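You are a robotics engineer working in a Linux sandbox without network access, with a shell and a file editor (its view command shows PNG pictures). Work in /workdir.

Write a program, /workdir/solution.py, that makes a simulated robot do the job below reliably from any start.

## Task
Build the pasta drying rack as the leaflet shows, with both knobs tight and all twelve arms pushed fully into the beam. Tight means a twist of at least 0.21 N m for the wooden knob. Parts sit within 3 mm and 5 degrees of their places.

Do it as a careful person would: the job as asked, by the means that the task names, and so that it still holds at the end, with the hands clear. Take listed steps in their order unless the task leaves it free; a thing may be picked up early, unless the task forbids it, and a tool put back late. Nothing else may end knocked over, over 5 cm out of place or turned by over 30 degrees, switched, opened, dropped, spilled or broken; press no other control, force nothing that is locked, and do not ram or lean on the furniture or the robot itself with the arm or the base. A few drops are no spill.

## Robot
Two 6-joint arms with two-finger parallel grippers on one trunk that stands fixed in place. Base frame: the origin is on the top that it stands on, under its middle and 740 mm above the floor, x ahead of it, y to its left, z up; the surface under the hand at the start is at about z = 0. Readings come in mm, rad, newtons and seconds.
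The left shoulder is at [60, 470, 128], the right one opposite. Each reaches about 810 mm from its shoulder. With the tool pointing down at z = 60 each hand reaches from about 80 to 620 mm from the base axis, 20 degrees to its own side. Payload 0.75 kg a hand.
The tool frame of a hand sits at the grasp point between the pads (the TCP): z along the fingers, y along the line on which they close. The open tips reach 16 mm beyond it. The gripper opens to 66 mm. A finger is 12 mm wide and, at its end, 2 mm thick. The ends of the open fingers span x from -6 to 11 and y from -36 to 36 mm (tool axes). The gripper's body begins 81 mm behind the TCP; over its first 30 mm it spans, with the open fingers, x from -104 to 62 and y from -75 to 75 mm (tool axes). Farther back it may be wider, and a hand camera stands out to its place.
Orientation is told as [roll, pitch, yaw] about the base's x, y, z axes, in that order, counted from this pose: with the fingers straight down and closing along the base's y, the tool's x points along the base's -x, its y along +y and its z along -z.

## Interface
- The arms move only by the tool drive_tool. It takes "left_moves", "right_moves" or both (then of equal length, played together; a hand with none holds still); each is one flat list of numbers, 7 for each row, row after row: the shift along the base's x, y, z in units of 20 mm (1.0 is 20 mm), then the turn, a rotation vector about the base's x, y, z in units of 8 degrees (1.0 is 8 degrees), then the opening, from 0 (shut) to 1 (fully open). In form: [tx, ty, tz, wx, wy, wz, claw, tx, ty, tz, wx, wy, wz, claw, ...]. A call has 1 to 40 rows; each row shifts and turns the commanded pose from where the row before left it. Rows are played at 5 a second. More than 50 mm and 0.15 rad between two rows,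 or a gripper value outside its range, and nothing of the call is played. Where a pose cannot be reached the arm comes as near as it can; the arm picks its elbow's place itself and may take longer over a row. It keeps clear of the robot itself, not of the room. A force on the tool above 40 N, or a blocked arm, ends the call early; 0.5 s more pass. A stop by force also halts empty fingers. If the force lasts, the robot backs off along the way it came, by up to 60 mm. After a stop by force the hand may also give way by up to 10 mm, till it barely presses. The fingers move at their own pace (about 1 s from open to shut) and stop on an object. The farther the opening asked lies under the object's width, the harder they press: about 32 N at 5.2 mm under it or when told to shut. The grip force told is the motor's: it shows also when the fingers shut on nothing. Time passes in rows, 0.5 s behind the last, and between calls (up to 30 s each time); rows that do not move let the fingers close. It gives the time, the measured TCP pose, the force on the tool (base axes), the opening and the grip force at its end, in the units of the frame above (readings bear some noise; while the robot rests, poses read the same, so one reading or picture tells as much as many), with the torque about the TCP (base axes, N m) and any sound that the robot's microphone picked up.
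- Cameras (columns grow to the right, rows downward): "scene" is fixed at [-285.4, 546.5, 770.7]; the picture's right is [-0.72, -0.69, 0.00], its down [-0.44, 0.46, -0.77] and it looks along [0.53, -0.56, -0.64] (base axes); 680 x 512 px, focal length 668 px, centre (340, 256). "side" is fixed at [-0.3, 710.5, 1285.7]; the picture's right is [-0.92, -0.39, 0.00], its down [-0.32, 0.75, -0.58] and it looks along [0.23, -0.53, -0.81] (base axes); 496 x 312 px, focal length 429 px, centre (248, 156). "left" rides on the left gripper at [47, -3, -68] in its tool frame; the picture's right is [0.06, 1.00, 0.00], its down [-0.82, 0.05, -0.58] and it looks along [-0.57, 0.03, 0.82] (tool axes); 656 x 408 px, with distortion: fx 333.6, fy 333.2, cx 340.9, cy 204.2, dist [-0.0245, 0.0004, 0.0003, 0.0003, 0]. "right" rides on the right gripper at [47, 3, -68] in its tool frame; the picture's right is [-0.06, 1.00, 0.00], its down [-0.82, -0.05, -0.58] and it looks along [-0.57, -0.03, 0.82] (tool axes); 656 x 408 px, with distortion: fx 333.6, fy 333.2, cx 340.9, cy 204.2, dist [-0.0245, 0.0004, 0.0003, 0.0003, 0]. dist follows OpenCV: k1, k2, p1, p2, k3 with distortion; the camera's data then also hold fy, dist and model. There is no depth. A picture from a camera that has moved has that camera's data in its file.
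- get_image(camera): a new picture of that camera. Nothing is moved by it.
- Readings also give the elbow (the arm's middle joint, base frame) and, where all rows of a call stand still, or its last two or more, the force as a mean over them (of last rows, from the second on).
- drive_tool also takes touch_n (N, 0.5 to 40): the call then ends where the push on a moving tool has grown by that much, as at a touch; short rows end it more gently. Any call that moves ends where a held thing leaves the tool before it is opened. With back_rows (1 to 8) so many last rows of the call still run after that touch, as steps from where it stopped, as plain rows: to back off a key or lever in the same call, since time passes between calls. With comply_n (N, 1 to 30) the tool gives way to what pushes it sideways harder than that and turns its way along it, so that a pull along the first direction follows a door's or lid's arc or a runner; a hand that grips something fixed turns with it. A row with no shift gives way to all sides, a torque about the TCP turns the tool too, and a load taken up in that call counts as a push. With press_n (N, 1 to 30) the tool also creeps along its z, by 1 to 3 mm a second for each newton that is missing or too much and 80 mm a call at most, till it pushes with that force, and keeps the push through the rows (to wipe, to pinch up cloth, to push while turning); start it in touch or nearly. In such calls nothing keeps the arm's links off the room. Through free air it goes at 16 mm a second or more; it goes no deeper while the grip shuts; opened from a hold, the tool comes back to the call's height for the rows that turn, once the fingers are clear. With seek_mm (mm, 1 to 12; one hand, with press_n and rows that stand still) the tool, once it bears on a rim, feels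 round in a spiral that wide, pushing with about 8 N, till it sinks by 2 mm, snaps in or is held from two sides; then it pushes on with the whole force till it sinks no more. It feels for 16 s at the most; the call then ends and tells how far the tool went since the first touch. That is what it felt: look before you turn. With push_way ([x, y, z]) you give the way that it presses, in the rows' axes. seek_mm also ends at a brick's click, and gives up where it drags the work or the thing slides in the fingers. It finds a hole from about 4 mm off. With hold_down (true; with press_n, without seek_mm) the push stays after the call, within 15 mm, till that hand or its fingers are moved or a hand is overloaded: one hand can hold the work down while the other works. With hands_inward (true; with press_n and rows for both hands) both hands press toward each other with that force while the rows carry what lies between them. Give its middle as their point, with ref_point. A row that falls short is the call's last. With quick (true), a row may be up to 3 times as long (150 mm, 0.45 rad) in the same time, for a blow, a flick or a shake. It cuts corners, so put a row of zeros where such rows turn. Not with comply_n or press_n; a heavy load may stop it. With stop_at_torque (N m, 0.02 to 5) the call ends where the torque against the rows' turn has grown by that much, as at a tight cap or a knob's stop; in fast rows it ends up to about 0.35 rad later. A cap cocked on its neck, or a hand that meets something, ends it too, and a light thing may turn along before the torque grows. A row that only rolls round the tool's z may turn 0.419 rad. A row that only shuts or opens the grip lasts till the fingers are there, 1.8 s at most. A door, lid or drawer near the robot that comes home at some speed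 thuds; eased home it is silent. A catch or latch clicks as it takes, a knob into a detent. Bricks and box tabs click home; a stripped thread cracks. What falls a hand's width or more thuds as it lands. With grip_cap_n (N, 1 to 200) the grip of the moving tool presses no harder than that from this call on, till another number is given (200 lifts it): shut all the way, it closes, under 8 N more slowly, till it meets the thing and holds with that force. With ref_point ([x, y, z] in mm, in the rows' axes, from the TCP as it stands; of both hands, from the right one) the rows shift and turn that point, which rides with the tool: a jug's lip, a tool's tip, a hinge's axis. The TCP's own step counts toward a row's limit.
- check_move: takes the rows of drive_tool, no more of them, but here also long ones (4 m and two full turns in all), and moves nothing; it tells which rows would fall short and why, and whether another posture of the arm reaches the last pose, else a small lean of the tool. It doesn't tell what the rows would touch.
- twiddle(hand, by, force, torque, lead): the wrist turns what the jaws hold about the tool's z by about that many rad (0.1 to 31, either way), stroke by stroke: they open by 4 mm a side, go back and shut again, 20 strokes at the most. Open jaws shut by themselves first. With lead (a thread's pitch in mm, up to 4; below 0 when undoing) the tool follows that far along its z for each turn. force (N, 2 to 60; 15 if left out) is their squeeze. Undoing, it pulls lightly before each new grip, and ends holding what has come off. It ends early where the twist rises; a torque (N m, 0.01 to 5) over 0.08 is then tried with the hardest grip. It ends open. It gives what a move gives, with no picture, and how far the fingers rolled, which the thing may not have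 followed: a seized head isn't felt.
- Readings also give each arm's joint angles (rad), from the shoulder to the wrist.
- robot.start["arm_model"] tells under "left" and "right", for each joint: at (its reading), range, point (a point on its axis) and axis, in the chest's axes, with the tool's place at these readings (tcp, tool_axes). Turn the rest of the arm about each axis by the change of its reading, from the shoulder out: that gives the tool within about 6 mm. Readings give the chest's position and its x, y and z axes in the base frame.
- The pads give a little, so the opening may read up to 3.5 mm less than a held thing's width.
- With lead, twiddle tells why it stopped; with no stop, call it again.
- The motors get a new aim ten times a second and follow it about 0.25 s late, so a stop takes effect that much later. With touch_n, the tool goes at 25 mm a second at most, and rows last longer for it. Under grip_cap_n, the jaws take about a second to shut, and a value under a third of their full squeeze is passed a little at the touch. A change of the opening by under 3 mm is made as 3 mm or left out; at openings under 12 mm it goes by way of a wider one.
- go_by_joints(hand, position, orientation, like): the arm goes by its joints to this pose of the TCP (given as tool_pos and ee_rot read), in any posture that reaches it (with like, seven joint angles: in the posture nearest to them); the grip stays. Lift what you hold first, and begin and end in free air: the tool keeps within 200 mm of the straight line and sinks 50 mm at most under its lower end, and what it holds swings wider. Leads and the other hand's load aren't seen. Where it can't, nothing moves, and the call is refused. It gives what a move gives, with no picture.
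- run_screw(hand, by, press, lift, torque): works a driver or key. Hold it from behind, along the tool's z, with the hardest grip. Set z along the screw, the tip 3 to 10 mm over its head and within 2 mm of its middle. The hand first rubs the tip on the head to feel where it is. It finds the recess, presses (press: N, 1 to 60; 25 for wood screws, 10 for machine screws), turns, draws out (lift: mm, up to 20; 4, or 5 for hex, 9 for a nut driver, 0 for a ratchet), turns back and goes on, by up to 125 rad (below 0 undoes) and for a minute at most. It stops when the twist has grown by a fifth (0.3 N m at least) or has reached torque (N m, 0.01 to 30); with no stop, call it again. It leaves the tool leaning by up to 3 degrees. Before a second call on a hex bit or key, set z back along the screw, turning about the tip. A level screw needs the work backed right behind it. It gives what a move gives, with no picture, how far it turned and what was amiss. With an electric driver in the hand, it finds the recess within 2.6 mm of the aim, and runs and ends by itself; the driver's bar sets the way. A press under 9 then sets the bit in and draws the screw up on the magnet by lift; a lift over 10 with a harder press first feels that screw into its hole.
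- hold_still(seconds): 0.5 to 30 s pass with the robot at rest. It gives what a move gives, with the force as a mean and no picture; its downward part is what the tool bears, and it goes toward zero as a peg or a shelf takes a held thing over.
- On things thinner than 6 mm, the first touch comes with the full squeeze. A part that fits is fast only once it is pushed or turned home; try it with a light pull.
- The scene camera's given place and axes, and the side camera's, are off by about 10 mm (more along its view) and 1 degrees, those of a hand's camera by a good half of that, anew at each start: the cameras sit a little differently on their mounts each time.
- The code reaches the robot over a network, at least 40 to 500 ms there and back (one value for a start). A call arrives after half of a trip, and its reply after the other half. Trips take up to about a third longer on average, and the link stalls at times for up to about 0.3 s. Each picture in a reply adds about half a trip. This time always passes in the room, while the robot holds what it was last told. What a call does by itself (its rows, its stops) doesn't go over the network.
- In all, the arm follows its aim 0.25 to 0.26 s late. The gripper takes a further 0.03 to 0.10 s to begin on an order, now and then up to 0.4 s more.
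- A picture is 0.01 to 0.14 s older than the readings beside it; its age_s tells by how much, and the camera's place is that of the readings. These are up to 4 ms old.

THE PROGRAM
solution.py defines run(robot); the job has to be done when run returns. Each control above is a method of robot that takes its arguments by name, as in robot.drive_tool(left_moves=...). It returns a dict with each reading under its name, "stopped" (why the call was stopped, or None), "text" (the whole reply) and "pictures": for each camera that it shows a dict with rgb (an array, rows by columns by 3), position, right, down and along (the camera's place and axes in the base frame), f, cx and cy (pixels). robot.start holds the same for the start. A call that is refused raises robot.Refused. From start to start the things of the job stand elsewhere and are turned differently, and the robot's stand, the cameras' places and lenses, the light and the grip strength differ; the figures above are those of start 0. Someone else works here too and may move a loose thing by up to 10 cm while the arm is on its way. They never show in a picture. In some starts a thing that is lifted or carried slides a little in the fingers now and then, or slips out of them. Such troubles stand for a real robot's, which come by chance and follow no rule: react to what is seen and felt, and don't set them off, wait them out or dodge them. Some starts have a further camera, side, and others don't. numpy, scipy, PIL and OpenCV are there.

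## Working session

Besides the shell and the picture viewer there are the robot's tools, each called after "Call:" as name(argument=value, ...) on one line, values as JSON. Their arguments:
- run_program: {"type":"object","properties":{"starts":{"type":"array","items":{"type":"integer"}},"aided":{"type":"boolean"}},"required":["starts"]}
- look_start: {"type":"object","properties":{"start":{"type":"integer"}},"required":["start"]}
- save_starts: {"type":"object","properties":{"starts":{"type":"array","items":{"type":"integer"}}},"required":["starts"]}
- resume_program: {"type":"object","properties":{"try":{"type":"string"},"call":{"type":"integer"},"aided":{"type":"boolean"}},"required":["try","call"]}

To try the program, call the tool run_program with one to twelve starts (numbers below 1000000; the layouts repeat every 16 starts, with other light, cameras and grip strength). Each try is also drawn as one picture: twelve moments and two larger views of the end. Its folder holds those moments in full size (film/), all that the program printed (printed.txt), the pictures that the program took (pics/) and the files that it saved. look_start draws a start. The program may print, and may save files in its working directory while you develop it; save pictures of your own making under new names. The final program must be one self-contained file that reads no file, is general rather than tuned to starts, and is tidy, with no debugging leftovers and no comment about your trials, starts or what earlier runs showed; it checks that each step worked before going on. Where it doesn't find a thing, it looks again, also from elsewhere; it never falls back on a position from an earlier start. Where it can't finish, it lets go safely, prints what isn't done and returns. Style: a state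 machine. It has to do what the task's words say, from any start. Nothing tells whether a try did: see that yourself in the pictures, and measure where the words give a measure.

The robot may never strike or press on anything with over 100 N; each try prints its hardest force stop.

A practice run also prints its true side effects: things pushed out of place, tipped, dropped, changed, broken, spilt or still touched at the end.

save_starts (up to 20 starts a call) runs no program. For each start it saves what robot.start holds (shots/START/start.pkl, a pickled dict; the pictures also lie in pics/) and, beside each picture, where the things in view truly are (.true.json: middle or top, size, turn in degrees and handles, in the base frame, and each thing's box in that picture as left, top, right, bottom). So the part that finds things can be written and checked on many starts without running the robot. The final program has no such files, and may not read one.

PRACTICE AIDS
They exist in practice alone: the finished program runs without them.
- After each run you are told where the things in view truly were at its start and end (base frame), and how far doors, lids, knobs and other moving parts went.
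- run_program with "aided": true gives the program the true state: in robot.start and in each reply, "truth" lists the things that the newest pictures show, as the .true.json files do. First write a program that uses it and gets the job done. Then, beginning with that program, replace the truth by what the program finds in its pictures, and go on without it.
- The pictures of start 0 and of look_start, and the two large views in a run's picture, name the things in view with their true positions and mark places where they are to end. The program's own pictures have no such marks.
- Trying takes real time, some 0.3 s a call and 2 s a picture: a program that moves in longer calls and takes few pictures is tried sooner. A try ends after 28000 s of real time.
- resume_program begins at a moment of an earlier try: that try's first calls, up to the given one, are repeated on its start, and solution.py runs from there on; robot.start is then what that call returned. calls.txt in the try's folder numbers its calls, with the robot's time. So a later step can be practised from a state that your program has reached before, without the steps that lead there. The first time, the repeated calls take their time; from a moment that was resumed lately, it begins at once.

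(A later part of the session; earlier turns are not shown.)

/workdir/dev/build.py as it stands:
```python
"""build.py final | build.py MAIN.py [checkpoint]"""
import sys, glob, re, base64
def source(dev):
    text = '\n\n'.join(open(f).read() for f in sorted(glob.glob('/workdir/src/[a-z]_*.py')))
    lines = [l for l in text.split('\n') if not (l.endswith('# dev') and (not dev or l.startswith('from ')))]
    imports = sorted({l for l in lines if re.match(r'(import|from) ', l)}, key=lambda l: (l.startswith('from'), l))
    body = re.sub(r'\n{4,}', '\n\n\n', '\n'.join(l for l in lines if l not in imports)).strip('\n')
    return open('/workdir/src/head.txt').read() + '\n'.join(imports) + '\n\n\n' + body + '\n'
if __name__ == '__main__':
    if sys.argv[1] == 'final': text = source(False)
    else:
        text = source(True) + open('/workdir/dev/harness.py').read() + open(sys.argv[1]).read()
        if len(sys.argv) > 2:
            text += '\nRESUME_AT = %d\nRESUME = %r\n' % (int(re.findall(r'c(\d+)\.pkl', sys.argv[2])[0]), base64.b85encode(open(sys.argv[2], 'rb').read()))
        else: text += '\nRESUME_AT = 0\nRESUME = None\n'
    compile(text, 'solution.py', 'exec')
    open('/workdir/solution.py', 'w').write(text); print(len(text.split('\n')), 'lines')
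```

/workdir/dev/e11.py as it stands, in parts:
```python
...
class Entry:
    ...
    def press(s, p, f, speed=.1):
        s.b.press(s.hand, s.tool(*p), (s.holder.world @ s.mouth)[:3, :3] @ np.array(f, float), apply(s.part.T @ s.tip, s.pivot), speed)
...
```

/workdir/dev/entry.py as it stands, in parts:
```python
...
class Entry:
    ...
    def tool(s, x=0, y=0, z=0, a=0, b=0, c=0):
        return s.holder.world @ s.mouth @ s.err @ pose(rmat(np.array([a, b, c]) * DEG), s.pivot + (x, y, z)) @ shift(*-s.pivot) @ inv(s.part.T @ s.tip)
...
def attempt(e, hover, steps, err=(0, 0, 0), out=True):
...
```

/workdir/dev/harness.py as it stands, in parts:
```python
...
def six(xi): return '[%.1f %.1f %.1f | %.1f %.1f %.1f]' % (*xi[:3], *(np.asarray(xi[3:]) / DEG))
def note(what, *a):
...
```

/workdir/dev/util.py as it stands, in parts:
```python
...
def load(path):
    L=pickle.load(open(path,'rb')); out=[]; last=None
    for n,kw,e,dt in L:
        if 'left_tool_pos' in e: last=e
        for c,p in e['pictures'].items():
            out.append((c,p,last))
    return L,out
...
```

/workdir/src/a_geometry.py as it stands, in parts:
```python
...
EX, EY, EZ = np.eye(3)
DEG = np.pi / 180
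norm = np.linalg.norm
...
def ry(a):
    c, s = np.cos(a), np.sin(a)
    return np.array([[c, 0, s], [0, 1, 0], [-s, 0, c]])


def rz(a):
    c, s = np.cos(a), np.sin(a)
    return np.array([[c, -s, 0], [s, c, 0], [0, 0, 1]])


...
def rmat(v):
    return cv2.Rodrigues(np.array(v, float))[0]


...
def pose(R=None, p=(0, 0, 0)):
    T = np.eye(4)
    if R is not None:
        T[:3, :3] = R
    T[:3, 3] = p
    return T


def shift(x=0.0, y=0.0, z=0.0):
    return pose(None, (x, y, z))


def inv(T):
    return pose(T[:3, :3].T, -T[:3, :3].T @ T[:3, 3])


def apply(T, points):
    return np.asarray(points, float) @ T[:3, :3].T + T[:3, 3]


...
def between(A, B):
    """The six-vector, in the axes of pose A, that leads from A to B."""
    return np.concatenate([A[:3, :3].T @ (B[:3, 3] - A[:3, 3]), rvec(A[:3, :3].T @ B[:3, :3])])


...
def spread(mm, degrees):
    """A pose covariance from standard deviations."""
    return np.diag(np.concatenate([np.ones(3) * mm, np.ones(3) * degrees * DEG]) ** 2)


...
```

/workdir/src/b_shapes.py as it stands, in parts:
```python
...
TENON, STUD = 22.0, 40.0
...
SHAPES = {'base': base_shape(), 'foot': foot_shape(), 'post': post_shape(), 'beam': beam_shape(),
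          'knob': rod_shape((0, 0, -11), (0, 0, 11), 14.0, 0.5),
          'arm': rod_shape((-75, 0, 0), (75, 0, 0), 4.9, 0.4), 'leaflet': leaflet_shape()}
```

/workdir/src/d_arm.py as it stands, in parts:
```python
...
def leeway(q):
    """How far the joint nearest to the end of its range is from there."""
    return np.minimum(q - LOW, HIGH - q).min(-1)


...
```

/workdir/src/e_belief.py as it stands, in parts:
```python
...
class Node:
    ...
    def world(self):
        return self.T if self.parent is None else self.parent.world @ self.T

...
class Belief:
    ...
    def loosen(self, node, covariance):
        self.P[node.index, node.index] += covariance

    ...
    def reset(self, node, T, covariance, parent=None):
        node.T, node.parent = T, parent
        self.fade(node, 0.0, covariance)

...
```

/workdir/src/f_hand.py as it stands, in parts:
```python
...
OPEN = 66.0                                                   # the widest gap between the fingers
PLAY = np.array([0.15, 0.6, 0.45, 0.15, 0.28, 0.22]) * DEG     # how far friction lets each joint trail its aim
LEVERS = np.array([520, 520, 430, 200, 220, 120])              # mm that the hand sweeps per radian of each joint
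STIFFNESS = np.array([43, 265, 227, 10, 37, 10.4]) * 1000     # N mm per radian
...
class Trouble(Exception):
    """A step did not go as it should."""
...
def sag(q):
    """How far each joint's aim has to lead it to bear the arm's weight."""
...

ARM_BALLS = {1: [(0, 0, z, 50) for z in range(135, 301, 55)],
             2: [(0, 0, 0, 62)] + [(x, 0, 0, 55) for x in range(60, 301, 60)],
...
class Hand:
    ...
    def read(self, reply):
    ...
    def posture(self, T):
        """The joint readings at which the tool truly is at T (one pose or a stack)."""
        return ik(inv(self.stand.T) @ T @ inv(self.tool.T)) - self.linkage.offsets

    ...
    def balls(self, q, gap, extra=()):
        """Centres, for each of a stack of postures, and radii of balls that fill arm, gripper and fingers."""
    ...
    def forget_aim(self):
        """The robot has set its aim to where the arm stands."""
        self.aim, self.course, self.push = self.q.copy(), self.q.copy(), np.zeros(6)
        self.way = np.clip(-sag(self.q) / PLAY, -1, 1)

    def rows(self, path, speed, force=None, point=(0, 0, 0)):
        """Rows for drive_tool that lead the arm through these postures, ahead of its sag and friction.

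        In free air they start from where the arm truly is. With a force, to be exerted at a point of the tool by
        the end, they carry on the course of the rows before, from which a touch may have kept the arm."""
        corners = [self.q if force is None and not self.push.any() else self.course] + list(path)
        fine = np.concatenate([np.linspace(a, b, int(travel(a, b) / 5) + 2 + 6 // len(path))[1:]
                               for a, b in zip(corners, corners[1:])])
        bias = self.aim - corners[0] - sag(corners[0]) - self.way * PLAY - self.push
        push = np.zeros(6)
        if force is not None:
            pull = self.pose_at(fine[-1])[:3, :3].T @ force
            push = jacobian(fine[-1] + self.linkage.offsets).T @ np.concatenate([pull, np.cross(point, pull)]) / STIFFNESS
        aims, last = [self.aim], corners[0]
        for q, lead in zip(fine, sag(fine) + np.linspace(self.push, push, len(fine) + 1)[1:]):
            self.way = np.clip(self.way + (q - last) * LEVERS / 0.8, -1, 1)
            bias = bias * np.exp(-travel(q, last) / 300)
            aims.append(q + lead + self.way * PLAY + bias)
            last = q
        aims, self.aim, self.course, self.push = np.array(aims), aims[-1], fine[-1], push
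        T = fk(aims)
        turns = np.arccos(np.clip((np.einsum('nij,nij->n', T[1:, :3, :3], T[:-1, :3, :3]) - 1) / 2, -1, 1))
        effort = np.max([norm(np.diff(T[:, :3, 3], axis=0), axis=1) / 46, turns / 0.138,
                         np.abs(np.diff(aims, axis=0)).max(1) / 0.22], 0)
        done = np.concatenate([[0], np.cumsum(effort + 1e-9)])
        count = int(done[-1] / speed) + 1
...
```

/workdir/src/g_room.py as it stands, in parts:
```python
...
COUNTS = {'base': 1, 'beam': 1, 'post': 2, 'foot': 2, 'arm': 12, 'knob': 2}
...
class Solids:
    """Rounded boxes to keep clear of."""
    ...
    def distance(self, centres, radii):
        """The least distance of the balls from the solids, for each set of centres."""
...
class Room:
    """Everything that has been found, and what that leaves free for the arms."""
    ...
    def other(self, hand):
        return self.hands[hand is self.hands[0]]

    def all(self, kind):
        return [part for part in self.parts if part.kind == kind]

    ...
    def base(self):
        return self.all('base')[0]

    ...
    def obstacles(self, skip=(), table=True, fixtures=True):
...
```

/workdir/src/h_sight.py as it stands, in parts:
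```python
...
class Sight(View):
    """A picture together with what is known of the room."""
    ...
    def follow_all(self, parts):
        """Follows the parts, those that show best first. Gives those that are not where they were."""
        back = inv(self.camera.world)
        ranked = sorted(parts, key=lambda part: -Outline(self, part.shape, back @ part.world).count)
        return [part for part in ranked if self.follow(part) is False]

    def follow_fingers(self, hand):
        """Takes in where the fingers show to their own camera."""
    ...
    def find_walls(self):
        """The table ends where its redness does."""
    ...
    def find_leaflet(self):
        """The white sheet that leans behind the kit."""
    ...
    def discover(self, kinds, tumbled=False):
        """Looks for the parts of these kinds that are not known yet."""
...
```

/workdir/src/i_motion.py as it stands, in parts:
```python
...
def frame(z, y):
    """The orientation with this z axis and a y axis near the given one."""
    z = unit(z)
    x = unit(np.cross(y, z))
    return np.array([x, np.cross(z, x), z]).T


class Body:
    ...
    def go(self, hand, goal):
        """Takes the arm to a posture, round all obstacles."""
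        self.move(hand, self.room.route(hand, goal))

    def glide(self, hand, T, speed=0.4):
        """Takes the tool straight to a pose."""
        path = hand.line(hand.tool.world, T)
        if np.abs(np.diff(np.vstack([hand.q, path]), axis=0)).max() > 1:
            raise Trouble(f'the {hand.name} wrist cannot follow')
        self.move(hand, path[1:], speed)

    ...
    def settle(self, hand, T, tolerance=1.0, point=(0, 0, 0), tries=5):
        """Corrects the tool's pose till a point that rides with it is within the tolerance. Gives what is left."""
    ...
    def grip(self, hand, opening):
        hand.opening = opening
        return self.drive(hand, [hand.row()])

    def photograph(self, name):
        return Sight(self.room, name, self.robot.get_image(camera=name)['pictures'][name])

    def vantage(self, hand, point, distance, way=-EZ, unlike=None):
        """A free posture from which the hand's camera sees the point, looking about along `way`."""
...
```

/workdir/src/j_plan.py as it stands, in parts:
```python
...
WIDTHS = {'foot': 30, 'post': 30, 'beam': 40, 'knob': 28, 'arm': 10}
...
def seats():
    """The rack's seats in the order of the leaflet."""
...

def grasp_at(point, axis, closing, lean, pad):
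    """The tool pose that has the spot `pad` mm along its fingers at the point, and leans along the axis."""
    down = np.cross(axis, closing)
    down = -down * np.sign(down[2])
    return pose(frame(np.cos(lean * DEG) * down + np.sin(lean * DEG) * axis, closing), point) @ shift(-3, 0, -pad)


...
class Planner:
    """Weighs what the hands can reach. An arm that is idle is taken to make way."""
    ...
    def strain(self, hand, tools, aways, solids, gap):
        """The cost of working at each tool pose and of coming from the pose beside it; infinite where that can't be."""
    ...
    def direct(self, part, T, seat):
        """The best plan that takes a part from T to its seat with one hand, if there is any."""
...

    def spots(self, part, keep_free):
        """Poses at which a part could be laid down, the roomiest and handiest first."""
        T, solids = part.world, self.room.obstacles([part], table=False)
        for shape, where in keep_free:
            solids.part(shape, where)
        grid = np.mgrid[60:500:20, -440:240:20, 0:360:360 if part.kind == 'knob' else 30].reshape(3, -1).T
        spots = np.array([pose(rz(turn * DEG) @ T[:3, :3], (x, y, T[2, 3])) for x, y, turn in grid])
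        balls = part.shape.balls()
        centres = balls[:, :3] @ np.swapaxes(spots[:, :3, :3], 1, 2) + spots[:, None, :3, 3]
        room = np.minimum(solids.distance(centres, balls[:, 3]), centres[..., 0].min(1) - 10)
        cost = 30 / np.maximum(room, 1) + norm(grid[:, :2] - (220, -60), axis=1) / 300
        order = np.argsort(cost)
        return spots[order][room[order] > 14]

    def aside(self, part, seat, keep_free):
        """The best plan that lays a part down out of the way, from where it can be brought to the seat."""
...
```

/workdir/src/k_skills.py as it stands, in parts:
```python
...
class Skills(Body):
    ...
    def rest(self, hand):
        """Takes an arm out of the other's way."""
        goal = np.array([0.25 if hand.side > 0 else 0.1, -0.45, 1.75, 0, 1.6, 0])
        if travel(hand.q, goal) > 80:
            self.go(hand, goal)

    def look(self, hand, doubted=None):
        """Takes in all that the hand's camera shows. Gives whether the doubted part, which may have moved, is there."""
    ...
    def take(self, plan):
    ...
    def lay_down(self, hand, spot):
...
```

```bash
cd /workdir && python3 - <<'EOF'
import re
p='src/f_hand.py'; s=open(p).read()
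s=s.replace("PLAY = np.array([0.15, 0.6, 0.45, 0.15, 0.28, 0.22]) * DEG     # how far friction lets each joint trail its aim\n","")
s=s.replace('''ARM_BALLS = {1:''','''def play(q):
    """How far friction lets each joint trail its aim. The shoulder's grows with its load."""
    return np.array([0.17, 0.33, 0.38, 0.15, 0.18, 0.22]) * DEG + np.abs(sag(q)) * [0, 0.5, 0, 0, 0, 0]


ARM_BALLS = {1:''')
s=s.replace("-sag(self.q) / PLAY","-sag(self.q) / play(self.q)").replace("self.way * PLAY - self.push","self.way * play(corners[0]) - self.push")
s=s.replace("for q, lead in zip(fine, sag(fine) +","for q, trail, lead in zip(fine, play(fine), sag(fine) +").replace("self.way * PLAY + bias","self.way * trail + bias")
open(p,'w').write(s)
EOF
grep -n PLAY src/*.py
cat dev/entry.py > dev/e10.py; cat >> dev/e10.py <<'EOF'
def main(robot, b):
    for h in b.room.hands: h.course = h.q; h.push = np.zeros(6)
    for k, err in enumerate([(0, 0, 0), (1.5, 0, 0), (-1.5, 0, 0), (0, 1.5, 0), (0, -1.5, 0), (0, 0, 1), (0, 0, -1), (1, 1, 1), (-1, -1, -1), (0, 0, 0)]):
        e = Entry(b, b.pl, b.S[0], np.pi * (1 - k % 2)); e.pivot = np.array([15., 35, 0])
        if k == 0: b.go(e.hand, e.hand.posture(e.tool(z=35))); b.look(e.hand, e.holder)
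        attempt(e, (-4, 5, 15, -5, 12), [((-4, 5, 6, -5, 12), (0, 0, 0)), ((-4, -1.5, 6, -5, 12), (0, 0, 0)), ((-4, -1.5, -2.5, 0, 12), (0, 0, 0)),
                                        ((2.5, -1, -2.5, 0, 12), (.2, 0, 0)), ((3, -1, -2.5, 0, 0), (.2, 0, -.5)), ((1, 0, -5, 0, 0), (0, 0, -3))], err)
EOF
python3 dev/build.py dev/e10.py runs/007_start14/c0046.pkl && cd dev && python3 dry.py 14 007_start14
```

```text
1630 lines
calls 178 real 1 s, cpu 1 s
```

Call:
resume_program(try="007_start14", call=46)

```text
start 14: the program ran to its end; ended at 325 s after 127 calls; force stops 0; side effects: pr foot1 is still touched; picture: runs/014_start14/film.png
truly, at the start (base frame, mm): rack base middle [316.0, -107.0, 15.0], turned 100.0 degrees; cross foot middle [282.0, 63.0, 15.0], turned -5.0 degrees; rack post middle [367.0, -6.0, 15.0], turned -91.0 degrees; cross foot middle [331.0, -337.0, 15.0], turned -3.0 degrees; rack post middle [379.0, -258.0, 15.0], turned -90.0 degrees; rack beam middle [301.0, 151.0, 13.0], turned 90.0 degrees; drying arm middle [262.0, 286.0, 19.0], turned -92.0 degrees; drying arm middle [302.0, 284.0, 19.0], turned -92.0 degrees; drying arm middle [342.0, 283.0, 19.0], turned -92.0 degrees; drying arm middle [382.0, 281.0, 19.0], turned -92.0 degrees; drying arm middle [422.0, 279.0, 19.0], turned -92.0 degrees; drying arm middle [462.0, 278.0, 19.0], turned -92.0 degrees; drying arm middle [253.0, -504.0, 19.0], turned -100.0 degrees; drying arm middle [292.0, -511.0, 19.0], turned -100.0 degrees; drying arm middle [332.0, -518.0, 19.0], turned -100.0 degrees; drying arm middle [371.0, -524.0, 19.0], turned -100.0 degrees
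truly, at the end (base frame, mm): rack base middle [318.0, -98.0, 15.0], turned 103.0 degrees; cross foot middle [282.0, 63.0, 15.0], turned -5.0 degrees; rack post middle [117.0, -69.0, 15.0], turned 179.0 degrees; cross foot middle [422.0, -73.0, 45.0], turned -76.0 degrees; rack post middle [379.0, -258.0, 15.0], turned -90.0 degrees; rack beam middle [301.0, 151.0, 13.0], turned 90.0 degrees; drying arm middle [262.0, 286.0, 19.0], turned -92.0 degrees; drying arm middle [302.0, 284.0, 19.0], turned -92.0 degrees; drying arm middle [342.0, 283.0, 19.0], turned -92.0 degrees; drying arm middle [382.0, 281.0, 19.0], turned -92.0 degrees; drying arm middle [422.0, 279.0, 19.0], turned -92.0 degrees; drying arm middle [462.0, 278.0, 19.0], turned -92.0 degrees; drying arm middle [253.0, -504.0, 19.0], turned -100.0 degrees; drying arm middle [292.0, -511.0, 19.0], turned -100.0 degrees; drying arm middle [332.0, -518.0, 19.0], turned -100.0 degrees; drying arm middle [371.0, -524.0, 19.0], turned -100.0 degrees
calls 173 real 235 s, cpu 14 s
```

```bash
cd /workdir && grep -E "TRIAL" runs/014_start14/notes.txt | cut -c1-300
```

```text
58 TRIAL (0, 0, 0) (-4.4 4.3 15.6) (-4.2 5.1 6.1) (-5.3 -0.7 6.6) (-3.9 -0.9 -2.2) (1.0 -0.2 -2.1) (3.0 -1.1 -4.0) (1.8 -1.8 -5.2) seen [0.1 0.9 -5.5 | 0.1 0.3 -0.4] F [-7.2 -6.9  6.4] moved (-2.2 2.1 -0.0)
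71 TRIAL (1.5, 0, 0) (-1.7 4.6 15.0) (-1.7 4.4 5.8) (-2.4 -1.0 4.9) (-2.9 -1.7 -3.3) (2.6 0.7 -2.5) (4.4 -1.2 -5.1) (4.1 -1.7 -5.2) seen [-0.2 -1.8 -5.4 | -0.2 -0.5 -0.5] F [ 7.   5.8 -2.2] moved (4.5 -0.2 -0.0)
82 TRIAL (-1.5, 0, 0) (-5.9 4.5 14.2) (-5.1 4.9 5.9) (-6.3 0.5 4.6) (-5.8 -1.3 -3.3) (-0.1 -0.1 -3.8) (1.4 -1.0 -5.1) (0.2 -1.5 -5.1) seen [0.1 0.8 -5.4 | -0.2 -0.0 -0.4] F [-11.3 -11.7   6. ] moved (-0.4 2.1 -0.0)
95 TRIAL (0, 1.5, 0) (-4.5 5.0 13.7) (-3.2 5.1 7.7) (-4.6 -0.2 4.3) (-3.9 -0.7 -4.7) (0.9 1.1 -4.0) (1.9 0.0 -5.3) (1.6 -0.3 -5.2) seen [-0.3 -1.9 -5.3 | -0.3 -0.5 -0.4] F [ 9.7  8.6 -1.7] moved (2.4 0.8 -0.0)
107 TRIAL (0, -1.5, 0) (-3.2 3.2 15.2) (-3.7 3.3 5.6) (-4.6 -1.9 6.0) (-4.1 -3.1 -1.9) (1.3 -1.8 -2.9) (3.0 -2.2 -4.3) (2.6 -2.4 -5.1) seen [0.5 0.9 -5.2 | 0.1 -0.2 -0.6] F [-8.6 -9.6  4.7] moved (-2.4 2.5 -0.0)
120 TRIAL (0, 0, 1) (-5.1 4.3 14.2) (-5.1 4.7 7.1) (-6.3 -0.6 3.5) (-4.9 -1.7 -3.0) (0.7 0.6 -4.4) (2.2 0.6 0.6) (1.5 -0.5 -2.1) seen [-0.3 -1.6 -2.7 | -0.2 -0.6 -0.2] F [ 1.8  1.9 -0.6] moved (2.3 -0.1 -0.0)
133 TRIAL (0, 0, -1) (-4.6 6.9 16.6) (-4.3 7.0 5.7) (-4.9 1.2 4.9) (-4.5 -0.1 -2.6) (1.3 0.6 -2.7) (1.9 -0.1 -0.5) (1.4 -0.6 -0.7) seen [-0.1 0.5 -0.8 | -0.3 0.2 -1.1] F [-10.6 -10.4  10.2] moved (-1.5 1.3 -0.0)
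145 TRIAL (1, 1, 1) (-4.0 6.4 14.2) (-1.8 7.5 14.6) (-4.2 0.6 4.8) (-3.3 -0.3 -2.8) (1.7 2.1 -2.8) (4.1 1.2 -5.4) (2.6 0.3 -5.0) seen [-0.5 -1.6 -5.1 | -0.4 -0.5 -0.2] F [ 3.6  3.1 -2.8] moved (3.7 0.2 -0.0)
158 TRIAL (-1, -1, -1) (-4.4 4.4 14.3) (-4.1 4.7 4.7) (-5.0 -1.1 5.2) (-5.0 -1.7 -2.2) (1.2 -1.0 -2.8) (0.8 -2.5 -0.6) (0.5 -2.6 -0.6) seen [-0.7 0.2 -0.6 | -0.3 0.2 -1.5] F [-12.  -12.   11.1] moved (-1.5 2.0 -0.0)
171 TRIAL (0, 0, 0) (-4.8 5.0 15.4) (-3.4 6.4 10.3) (-4.5 -0.5 5.0) (-5.1 -1.6 -3.0) (1.0 0.4 -3.5) (2.4 -0.4 -5.1) (2.3 -0.6 -4.8) seen [0.1 -1.9 -4.9 | -0.2 -0.5 -0.5] F [ 8.6  8.8 -0.3] moved (2.6 0.1 -0.0)
```

```bash
cd /workdir && ls shots/0 shots/0/pics; python3 - <<'EOF'
import json,glob
for s in range(16):
    seen={}
    for f in glob.glob(f'/workdir/shots/{s}/pics/*.true.json'):
        d=json.load(open(f)); d=d if isinstance(d,list) else d.get('things',d)
        for t in d: seen[(t['name'],tuple(t['centre']))]=t['yaw']
    o=sorted(seen.items(),key=lambda k:-k[0][1][1])
    arms=[k[1] for k,v in o if k[0]=='drying arm']
    print(s,' '.join('%s(%d,%d,%d)'%(k[0].split()[1][:2],k[1][0],k[1][1],(v+(90 if k[0]!='cross foot' else 0)+90)%180-90) for k,v in o if k[0]!='drying arm'),'arms y',int(arms[0][1]),int(arms[-1][1]),'x',int(min(a[0] for a in arms)),int(max(a[0] for a in arms)))
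EOF
```

```text
shots/0:
pics
start.pkl

shots/0/pics:
000_left.json
000_left.png
000_left.true.json
000_right.json
000_right.png
000_right.true.json
000_scene.json
000_scene.png
000_scene.true.json
000_side.json
000_side.png
000_side.true.json
0 be(328,127,0) fo(303,68,-2) po(274,-33,11) ba(322,-143,-3) po(293,-223,2) fo(272,-328,-5) arms y 275 -527 x 228 427
1 be(371,123,-2) po(326,20,-11) fo(145,-4,-90) ba(335,-86,1) po(301,-182,5) fo(326,-317,-8) arms y 281 -517 x 221 420
2 be(382,80,-1) po(365,-57,0) fo(104,-86,11) ba(344,-158,10) po(276,-260,-3) fo(420,-339,14) arms y 230 -587 x 252 477
3 be(333,116,-3) fo(117,91,86) po(314,33,-5) ba(288,-143,7) po(303,-261,6) fo(298,-363,3) arms y 268 -519 x 294 496
4 be(221,88,-18) po(316,-27,0) ba(386,-146,-1) fo(216,-222,88) po(382,-234,3) fo(389,-346,32) arms y 244 -571 x 254 499
5 be(371,89,-6) fo(137,-57,2) po(366,-66,-5) ba(253,-182,-3) po(315,-305,5) fo(296,-375,-7) arms y 218 -536 x 274 487
6 fo(583,211,84) be(128,134,-84) po(314,-27,-19) ba(363,-162,8) po(317,-272,-3) fo(398,-340,3) arms y 184 -520 x 282 481
7 fo(132,234,57) be(624,205,85) po(379,-47,2) ba(299,-157,-17) po(340,-268,3) fo(222,-358,-2) arms y 189 -519 x 231 457
8 be(287,67,7) po(329,-2,0) ba(202,-143,-8) fo(399,-144,71) po(315,-271,1) fo(381,-386,-22) arms y 252 -538 x 169 368
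9 be(149,96,-74) fo(346,25,-4) po(362,-63,6) ba(375,-184,5) po(341,-280,5) fo(291,-345,-3) arms y 253 -537 x 284 512
10 be(263,27,-7) po(379,-52,0) ba(388,-146,7) fo(149,-191,79) po(376,-314,3) fo(333,-446,8) arms y 237 -576 x 196 553
11 be(374,71,-5) fo(404,1,5) po(402,-58,1) ba(385,-155,-9) po(346,-297,-4) fo(378,-393,-2) arms y 249 -559 x 225 550
12 be(110,93,88) fo(229,72,23) po(341,-39,2) ba(303,-198,17) po(379,-308,0) fo(271,-369,4) arms y 228 -544 x 337 533
13 fo(297,-1,-6) po(373,-64,-2) be(122,-64,84) ba(363,-169,3) fo(353,-252,-7) po(327,-332,-10) arms y 215 -607 x 289 484
14 be(301,151,0) fo(282,63,-5) po(367,-6,-1) ba(316,-107,10) po(379,-258,0) fo(331,-337,-3) arms y 286 -524 x 253 462
15 be(188,91,86) fo(358,1,-1) po(383,-58,5) ba(368,-148,-5) fo(118,-298,-45) po(381,-309,-11) arms y 236 -513 x 229 537
```

```bash
cd /workdir && cat > dev/t18.py <<'EOF'
import sys,pickle
sys.path.insert(0,'/workdir/src'); import notes
from j_plan import *
np.set_printoptions(precision=2,suppress=True,linewidth=200)
st=pickle.load(open('/workdir/shots/0/start.pkl','rb'))
room=Room(st); L,R=room.hands
B=[(322,-143,-3),(335,-86,1),(344,-158,10),(288,-143,7),(386,-146,-1),(253,-182,-3),(363,-162,8),(299,-157,-17),(202,-143,-8),(375,-184,5),(388,-146,7),(385,-155,-9),(303,-198,17),(363,-169,3),(316,-107,10),(368,-148,-5),(270,-70,0),(290,-100,0),(250,-30,0)]
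for x,y,a in B:
    T=pose(rz(a*DEG),(x,y,243)); s='%d %d %d knobs'%(x,y,a)
    for k in (46,-46):
        q=R.posture(T@pose(ry(np.pi),(k,0,24+10+30))); s+=' %.2f'%leeway(q)
    for h in (L,R):
        s+=' | '+h.name
        for lean in (20,35,50):
            o=[]
            for ax in (-115,115):
                best=-9
                for roll in (0,-15,-30,15):
                    ls=[]
                    for d in (0,45):
                        z=ry(roll*DEG)@np.array([0,-h.side*np.sin(lean*DEG),-np.cos(lean*DEG)])
                        Rm=frame(z,np.cross(z,h.side*EY))
                        ls.append(leeway(h.posture(T@pose(Rm,(ax,h.side*(60+d),0))@shift(z=-9))))
                    if roll==0: b0=min(ls)
                    best=max(best,min(ls))
                o.append('%.2f/%.2f'%(b0,best))
            s+=' L%d '%lean+' '.join(o)
    print(s)
EOF
cd dev && python3 t18.py
```

```text
322 -143 -3 knobs 0.09 0.23 | left L20 0.05/0.42 -0.42/-0.42 L35 0.53/0.63 -0.42/0.02 L50 0.45/0.62 -0.42/0.36 | right L20 0.76/0.86 0.63/0.88 L35 0.78/0.78 0.75/0.79 L50 0.61/0.66 0.81/0.81
335 -86 1 knobs -0.42 0.10 | left L20 0.43/0.67 -0.42/0.07 L35 0.73/0.73 -0.42/0.45 L50 0.40/0.57 0.28/0.49 | right L20 0.79/0.89 0.34/0.65 L35 0.81/0.81 0.60/0.81 L50 0.64/0.79 0.81/0.81
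344 -158 10 knobs -0.05 0.25 | left L20 -0.42/-0.42 -0.42/-0.42 L35 0.28/0.40 -0.42/0.04 L50 0.34/0.42 0.08/0.28 | right L20 0.63/0.86 0.35/0.69 L35 0.66/0.77 0.53/0.79 L50 0.63/0.67 0.58/0.78
288 -143 7 knobs 0.16 0.27 | left L20 -0.03/0.13 -0.42/-0.25 L35 0.52/0.59 -0.17/0.38 L50 0.30/0.37 0.41/0.41 | right L20 0.69/0.81 0.58/0.89 L35 0.77/0.77 0.68/0.86 L50 0.62/0.62 0.71/0.87
386 -146 -1 knobs -0.42 0.16 | left L20 -0.42/0.26 -0.42/-0.42 L35 0.34/0.50 -0.42/-0.42 L50 0.52/0.61 -0.42/-0.04 | right L20 0.73/0.90 0.26/0.67 L35 0.85/0.85 0.50/0.75 L50 0.76/0.76 0.70/0.87
253 -182 -3 knobs 0.26 0.30 | left L20 -0.42/0.11 -0.42/-0.42 L35 0.41/0.58 -0.42/0.04 L50 0.37/0.50 -0.08/0.30 | right L20 0.69/0.75 0.66/0.91 L35 0.65/0.65 0.74/0.80 L50 0.50/0.52 0.76/0.80
363 -162 8 knobs -0.23 0.23 | left L20 -0.42/-0.42 -0.42/-0.42 L35 0.23/0.40 -0.42/-0.32 L50 0.37/0.48 -0.42/0.29 | right L20 0.64/0.87 0.28/0.70 L35 0.68/0.79 0.47/0.74 L50 0.65/0.69 0.57/0.78
299 -157 -17 knobs 0.20 0.25 | left L20 0.09/0.60 -0.42/-0.42 L35 0.51/0.67 -0.42/-0.42 L50 0.67/0.68 -0.42/-0.16 | right L20 0.82/0.82 0.74/0.89 L35 0.72/0.73 0.89/0.89 L50 0.40/0.53 0.79/0.79
202 -143 -8 knobs 0.26 0.29 | left L20 0.33/0.53 -0.42/0.04 L35 0.71/0.71 -0.24/0.46 L50 0.35/0.49 0.36/0.52 | right L20 0.78/0.78 0.74/0.89 L35 0.69/0.69 0.88/0.88 L50 0.46/0.51 0.79/0.79
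375 -184 5 knobs -0.10 0.24 | left L20 -0.42/-0.42 -0.42/-0.42 L35 -0.00/0.29 -0.42/-0.42 L50 0.44/0.45 -0.42/-0.09 | right L20 0.63/0.86 0.32/0.69 L35 0.66/0.78 0.50/0.76 L50 0.63/0.68 0.57/0.78
388 -146 7 knobs -0.42 0.17 | left L20 -0.42/-0.03 -0.42/-0.42 L35 0.29/0.50 -0.42/-0.42 L50 0.40/0.54 -0.42/0.23 | right L20 0.66/0.91 0.01/0.72 L35 0.72/0.81 0.29/0.69 L50 0.71/0.75 0.48/0.78
385 -155 -9 knobs -0.42 0.17 | left L20 -0.42/0.37 -0.42/-0.42 L35 0.28/0.49 -0.42/-0.42 L50 0.63/0.63 -0.42/-0.42 | right L20 0.78/0.90 0.46/0.72 L35 0.83/0.83 0.69/0.81 L50 0.67/0.75 0.82/0.82
303 -198 17 knobs 0.22 0.30 | left L20 -0.42/-0.42 -0.42/-0.42 L35 -0.42/-0.16 -0.42/-0.05 L50 0.40/0.40 0.26/0.36 | right L20 0.50/0.70 0.45/0.78 L35 0.46/0.60 0.48/0.78 L50 0.37/0.51 0.47/0.66
363 -169 3 knobs -0.10 0.23 | left L20 -0.42/-0.10 -0.42/-0.42 L35 0.22/0.47 -0.42/-0.42 L50 0.43/0.57 -0.42/0.10 | right L20 0.67/0.87 0.40/0.70 L35 0.73/0.76 0.59/0.83 L50 0.71/0.71 0.64/0.85
316 -107 10 knobs -0.42 0.20 | left L20 0.22/0.34 -0.42/0.11 L35 0.65/0.70 0.12/0.51 L50 0.28/0.36 0.54/0.54 | right L20 0.71/0.91 0.35/0.67 L35 0.81/0.81 0.56/0.80 L50 0.74/0.74 0.69/0.89
368 -148 -5 knobs -0.42 0.19 | left L20 -0.34/0.37 -0.42/-0.42 L35 0.39/0.55 -0.42/-0.42 L50 0.57/0.63 -0.42/-0.08 | right L20 0.76/0.90 0.47/0.73 L35 0.85/0.85 0.69/0.83 L50 0.68/0.75 0.79/0.79
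270 -70 0 knobs -0.42 0.15 | left L20 0.64/0.79 -0.42/0.46 L35 0.68/0.80 0.33/0.55 L50 0.33/0.47 0.66/0.66 | right L20 0.83/0.92 0.63/0.83 L35 0.72/0.87 0.86/0.86 L50 0.46/0.65 0.83/0.83
290 -100 0 knobs -0.08 0.20 | left L20 0.44/0.63 -0.42/0.18 L35 0.70/0.74 -0.03/0.50 L50 0.35/0.50 0.43/0.53 | right L20 0.80/0.91 0.64/0.86 L35 0.78/0.82 0.80/0.80 L50 0.57/0.67 0.88/0.88
250 -30 0 knobs -0.42 -0.10 | left L20 0.84/0.90 0.26/0.72 L35 0.67/0.77 0.61/0.68 L50 0.31/0.45 0.69/0.75 | right L20 0.86/0.92 0.56/0.76 L35 0.68/0.80 0.82/0.82 L50 0.36/0.52 0.75/0.86
```

```bash
cd /workdir && python3 - <<'EOF'
p='src/j_plan.py'; s=open(p).read()
s=s.replace('''def grasp_at(point''','''# The arms are far less exact than the fits are tight. So a part is tilted till one corner or edge of it dips into
# the seat with room to spare, led sideways against the seat's wall, and only then set straight.
# For each kind: the middle of the face that enters, the corner that leads, the ways round that this can be done, and
# the steps: where that corner is (mm, z out of the seat), how the part is tilted (degrees), how it is pushed (N).
ENTRIES = {
    'foot': ((0, 0, 0), (15, 35, 0), (0, 180), [
        ((-4, 5, 17), (-5, 12, 0), (0, 0, 0)),
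        ((-4, 5, 6), (-5, 12, 0), (0, 0, 0)),
        ((-4, -1.5, 6), (-5, 12, 0), (0, 0, 0)),
        ((-4, -1.5, -2.5), (0, 12, 0), (0, 0, 0)),
        ((2.5, -1, -2.5), (0, 12, 0), (0.2, 0, 0)),
        ((3, -1, -2.5), (-1, 0, 0), (0.2, 0, -0.5)),
        ((1.5, 0, -3), (0, 0, 2), (0, 0, -1)),
        ((1, 0, -3), (0, 0, -2), (0, 0, -1)),
        ((0.5, 0, -5), (0, 0, 0), (0, 0, -3))]),
    'post': ((-100 - TENON, 0, 0), (10, 10, 0), (0, 90, 180, 270), [
        ((-4, -4, 9), (-12, 12, 0), (0, 0, 0)),
        ((-4, -4, -2.5), (-12, 12, 0), (0, 0, 0)),
        ((2.5, 2.5, -2.5), (-12, 12, 0), (0.15, 0.15, 0)),
        ((3, 3, -3), (0, 0, 0), (0.15, 0.15, -0.5)),
        ((1.5, 1.5, -4), (0, 0, 3), (0, 0, -1)),
        ((1, 1, -4), (0, 0, -3), (0, 0, -1)),
        ((0, 0, -6), (0, 0, 0), (0, 0, -2))]),
    'beam': ((0, 0, -13), (4, 0, 0), (90, 270), [
        ((2.5, 0, 9), (0, 20, 0), (0, 0, 0)),
        ((2.5, 0, -1.5), (0, 20, 0), (0, 0, -1)),
        ((0.5, 2, -1.5), (0, 20, 0), (0, 0, -1)),
        ((-1.5, -2, -2), (0, 20, 0), (-0.2, 0, -1)),
        ((-3, 0, -2), (0, 20, 0), (-0.3, 0, -1)),
        ((-3, 0, -3), (0, 0, 0), (-0.3, 0, -1)),
        ((0, 0, -6), (0, 0, 0), (0, 0, -2))])}


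class Entry:
    """One way round of leading a held part into its seat."""

    def __init__(self, plan, seat, holder, turn):
        self.hand, self.part, self.holder, self.depth = plan.hand, plan.part, holder, seat.depth
        face, corner, _, self.steps = ENTRIES[seat.kind]
        axes = frame(-seat.way, np.cross(EX, seat.way)) @ rz(turn * DEG)
        home = pose(axes, apply(seat.T, face)) @ shift(*corner)
        self.mouth, self.corner = home @ shift(z=seat.depth), inv(plan.goal) @ home

    @property
    def point(self):
        """The leading corner in the tool's axes."""
        return (self.part.T @ self.corner)[:3, 3]

    def tool(self, place, tilt=(0, 0, 0)):
        return self.holder.world @ self.mouth @ pose(rmat(np.multiply(tilt, DEG)), place) @ inv(self.part.T @ self.corner)

    def push(self, force):
        return (self.holder.world @ self.mouth)[:3, :3] @ force

    def offset(self):
        """Where the leading corner is, from the mouth of the seat."""
        return between(self.holder.world @ self.mouth, self.part.world @ self.corner)


def grasp_at(point''')
s=s.replace('''    def spots(self, part, keep_free):''','''    def entries(self, plan, seat):
        """The ways round in which the hand can lead its load into the seat, the easiest first."""
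        holder = self.room.all(seat.holder)[0]
        solids, ranked = self.room.obstacles([plan.part, holder], table=False), []
        for turn in ENTRIES[seat.kind][2]:
            entry = Entry(plan, seat, holder, turn)
            tilted, straight = entry.tool(*entry.steps[0][:2]), entry.tool((0, 0, 20))
            ranked.append((self.strain(plan.hand, tilted[None], straight[None], solids, plan.hand.gap)[0], turn, entry))
        return [entry for cost, _, entry in sorted(ranked) if np.isfinite(cost)]

    def spots(self, part, keep_free):''')
open(p,'w').write(s)

p='src/k_skills.py'; s=open(p).read()
s+='''
    def watch(self, entry):
        """Makes sure that the hand still holds its load and that the rack is where it was."""
        if self.look(entry.hand, entry.holder) is False:
            raise Trouble(f'the {entry.holder.kind} is not where it was')

    def bear(self, entry, place, tilt=(0, 0, 0), force=(0, 0, 0), speed=0.12):
        self.press(entry.hand, entry.tool(place, tilt), entry.push(force), entry.point, speed)
        note('  bear', place, tilt, force, six(entry.offset()))  # dev

    def hover(self, entry):
        """Brings the held part before its seat."""
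        self.go(entry.hand, entry.hand.posture(entry.tool((0, 0, 35))))
        self.watch(entry)

    def enter(self, entry):
        """Leads the held part into the mouth of its seat. Backs out and gives False if it doesn't go in."""
        hand, (place, tilt, _) = entry.hand, entry.steps[0]
        self.glide(hand, entry.tool(place, tilt), 0.3)
        self.watch(entry)
        self.settle(hand, entry.tool(place, tilt), 1.5, entry.point, tries=2)
        for each in entry.steps[1:]:
            self.bear(entry, *each)
            if abs(each[1][1]) < 1 and entry.offset()[2] < -4.5:
                break
        self.watch(entry)
        offset = entry.offset()
        note('ENTER', entry.part.kind, six(offset))  # dev
        if offset[2] < -2.5 and norm(offset[3:5]) < 3 * DEG:
            return True
        self.bear(entry, (*offset[:2], 20), speed=0.2)
        self.watch(entry)
        return False

    def slide_home(self, entry, force):
        """Pushes the held part on to the bottom of its seat. Gives how far it stays short of that."""
        x, y = entry.offset()[:2]
        self.bear(entry, (x, y, -entry.depth), speed=0.15)
        self.bear(entry, (x, y, -entry.depth), force=(0, 0, -force), speed=0.15)
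        self.bear(entry, entry.offset()[:3], force=(0, 0, -2), speed=0.25)
        return entry.offset()[2] + entry.depth

    def let_go(self, entry):
        """Leaves the held part to its holder and draws the hand back."""
        hand, part = entry.hand, entry.part
        self.grip(hand, WIDTHS[part.kind] + 14)
        self.belief.reset(part, inv(entry.holder.world) @ part.world, spread(3, 1.5), entry.holder)
        hand.load = None
        self.glide(hand, hand.tool.world @ shift(z=-40))

    def poke(self, hand, point, force):
        """Presses down on a point with the tips of the shut fingers."""
        tip = np.array([3.5, 0, 16])
        T = pose(hand.tool.world[:3, :3], point) @ shift(*-tip)
        hand.opening = 8
        self.glide(hand, shift(z=18) @ T, 0.15)
        self.press(hand, T, -force * EZ, tip, 0.15)
        self.press(hand, shift(z=45) @ T, speed=0.3)
'''
open(p,'w').write(s)
EOF
cat > src/l_job.py <<'EOF'
from k_skills import *  # dev


# ---------------------------------------------------------------- the job

BIG = ('base', 'beam', 'post', 'foot')
SPOTS = ((170, -250), (340, -530), (600, -540), (330, 0), (380, 220), (600, 220), (130, 130))   # these cover the table
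WORK_PLACE = pose(rz(6 * DEG), (240, -70, 15))   # where both hands reach all of the rack


class Job(Skills):
    """The state machine. Each state is a method that gives the name of the next one."""

    def __init__(self, robot):
        super().__init__(robot)
        self.planner, self.seats = Planner(self.room), seats()
        self.state, self.seat, self.plan, self.entry = 'survey', None, None, None

    def run(self):
        while self.state is not None:
            note('checkpoint', self)  # dev
            note('STATE', self.state, self.seat and self.seat.name)  # dev
            self.state = getattr(self, self.state)()

    # -- helpers

    def view(self, hand, point, distance, **options):
        """Takes in all that shows round a point of the table."""
        posture = self.vantage(hand, np.array([*point[:2], 0.0]), distance, **options)
        if posture is not None:
            self.go(hand, posture)
            sight = self.photograph(hand.name)
            sight.follow_fingers(hand)
            sight.follow_all(self.room.parts)
            sight.discover(COUNTS)

    def loose(self, kind=None):
        return [part for part in self.room.parts if part.seat is None and part.kind != 'base' and kind in (None, part.kind)]

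    def in_the_way(self, keep_free):
        solids = Solids()
        for shape, T in keep_free:
            solids.part(shape, T)
        return [part for part in self.loose() for balls in [part.balls(part.world)]
                if solids.distance(balls[:, :3], balls[:, 3]) < 10]

    def park(self, part, keep_free):
        self.plan = self.planner.aside(part, next(seat for seat in self.seats if seat.kind == part.kind and not seat.part), keep_free)
        if self.plan.hand is None:
            raise Trouble(f'no hand can take the {part.kind}')
        return 'set_aside'

    # -- states

    def survey(self):
        room, pictures = self.room, self.robot.start['pictures']
        scene = Sight(room, 'scene', pictures['scene'])
        scene.find_leaflet()
        scene.discover(BIG)
        scene.find_walls()
        for hand in room.hands[::-1]:
            Sight(room, hand.name, pictures[hand.name]).follow_fingers(hand)
            hand.opening = 30
            self.view(hand, (330, -80 + 70 * hand.side), 310)
            hand.opening = OPEN
            self.view(hand, (330, -60 + 100 * hand.side), 280, unlike=hand.q)
            for spot in SPOTS:
                if hand.side * spot[1] > 0:
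                    self.view(hand, spot, 350)
            self.rest(hand)
        scene.find_walls()
        note('FOUND', [len(room.all(k)) for k in COUNTS], room.back_wall, room.right_wall)  # dev
        return 'choose'

    def choose(self):
        room = self.room
        self.seat = seat = next((seat for seat in self.seats if seat.part is None), None)
        if seat.kind == 'knob':
            return None
        feet = [(SHAPES['foot'], room.base.world @ each.T) for each in self.seats if each.kind == 'foot']
        if seat.kind == 'foot':
            for part in self.in_the_way([(SHAPES['foot'], room.base.world @ seat.T)]):
                return self.park(part, feet)
        self.plan = min((self.planner.direct(part, part.world, seat) for part in self.loose(seat.kind)), key=lambda plan: plan.cost)
        if self.plan.hand is None:
            return self.park(self.loose(seat.kind)[0], feet)
        return 'fetch'

    def set_aside(self):
        self.rest(self.room.other(self.plan.hand))
        self.take(self.plan)
        self.lay_down(self.plan.hand, self.plan.goal)
        return 'choose'

    def fetch(self):
        self.rest(self.room.other(self.plan.hand))
        self.take(self.plan)
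        return 'insert'

    def insert(self):
        entries = self.planner.entries(self.plan, self.seat)
        if not entries:
            raise Trouble(f'the {self.seat.name} cannot be led in with this grasp')
        self.hover(entries[0])
        for attempt in range(6):
            self.entry = entries[attempt // 2 % len(entries)]
            if self.enter(self.entry):
                return 'fasten'
        raise Trouble(f'the {self.seat.name} does not go in')

    def fasten(self):
        entry, seat = self.entry, self.seat
        if seat.kind != 'foot':
            short = self.slide_home(entry, 12)
            note('SHORT', short)  # dev
        self.let_go(entry)
        if seat.kind == 'foot':
            self.look(entry.hand)
            note('RELEASED', six(entry.offset()))  # dev
            self.poke(entry.hand, apply(entry.holder.world @ seat.T, (0, 0, 15)), 15)
            self.belief.loosen(entry.part, spread(3, 1.5))
        return 'check'

    def check(self):
        entry, seat = self.entry, self.seat
        entry.part.seat, seat.part = seat, entry.part
        self.grip(entry.hand, OPEN)
        self.look(entry.hand, entry.holder)
        note('CHECK', seat.kind, six(entry.offset() + [0, 0, seat.depth, 0, 0, 0]))  # dev
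        return 'choose'


def run(robot):
    Job(robot).run()
EOF
cat > dev/m.py <<'EOF'
def main(robot, job):
    (job or Job(robot)).run()
EOF
python3 dev/build.py dev/m.py && cd dev && python3 dry.py 14; grep -E "STATE|FOUND |ENTER" ../tmp/dry/notes.txt | head -20
```

```text
1860 lines
r/solution.py", line 1849, in run
    main(robot, restore(base64.b85decode(RESUME), robot) if RESUME else None)
    ~~~~^^^^^^^^^^^^^^^^^^^^^^^^^^^^^^^^^^^^^^^^^^^^^^^^^^^^^^^^^^^^^^^^^^^^^
  File "/workdir/solution.py", line 1856, in main
    (job or Job(robot)).run()
    ~~~~~~~~~~~~~~~~~~~~~~~^^
  File "/workdir/solution.py", line 1665, in run
    self.state = getattr(self, self.state)()
                 ~~~~~~~~~~~~~~~~~~~~~~~~~^^
  File "/workdir/solution.py", line 1725, in choose
    return self.park(part, feet)
           ~~~~~~~~~^^^^^^^^^^^^
  File "/workdir/solution.py", line 1692, in park
    raise Trouble(f'no hand can take the {part.kind}')
sol.Trouble: no hand can take the arm

calls 112 real 15 s, cpu 22 s
0 STATE survey None
22 FOUND [1, 1, 2, 2, 10, 2] 736.9539168290595 -610.0
22 STATE choose None
22 STATE set_aside foot
46 STATE choose foot
46 STATE set_aside foot
72 STATE choose foot
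72 STATE fetch foot
89 STATE insert foot
104 ENTER foot [1.9 0.6 -10.5 | -0.4 -0.3 0.0]
104 STATE fasten foot
110 STATE check foot
112 STATE choose foot
```

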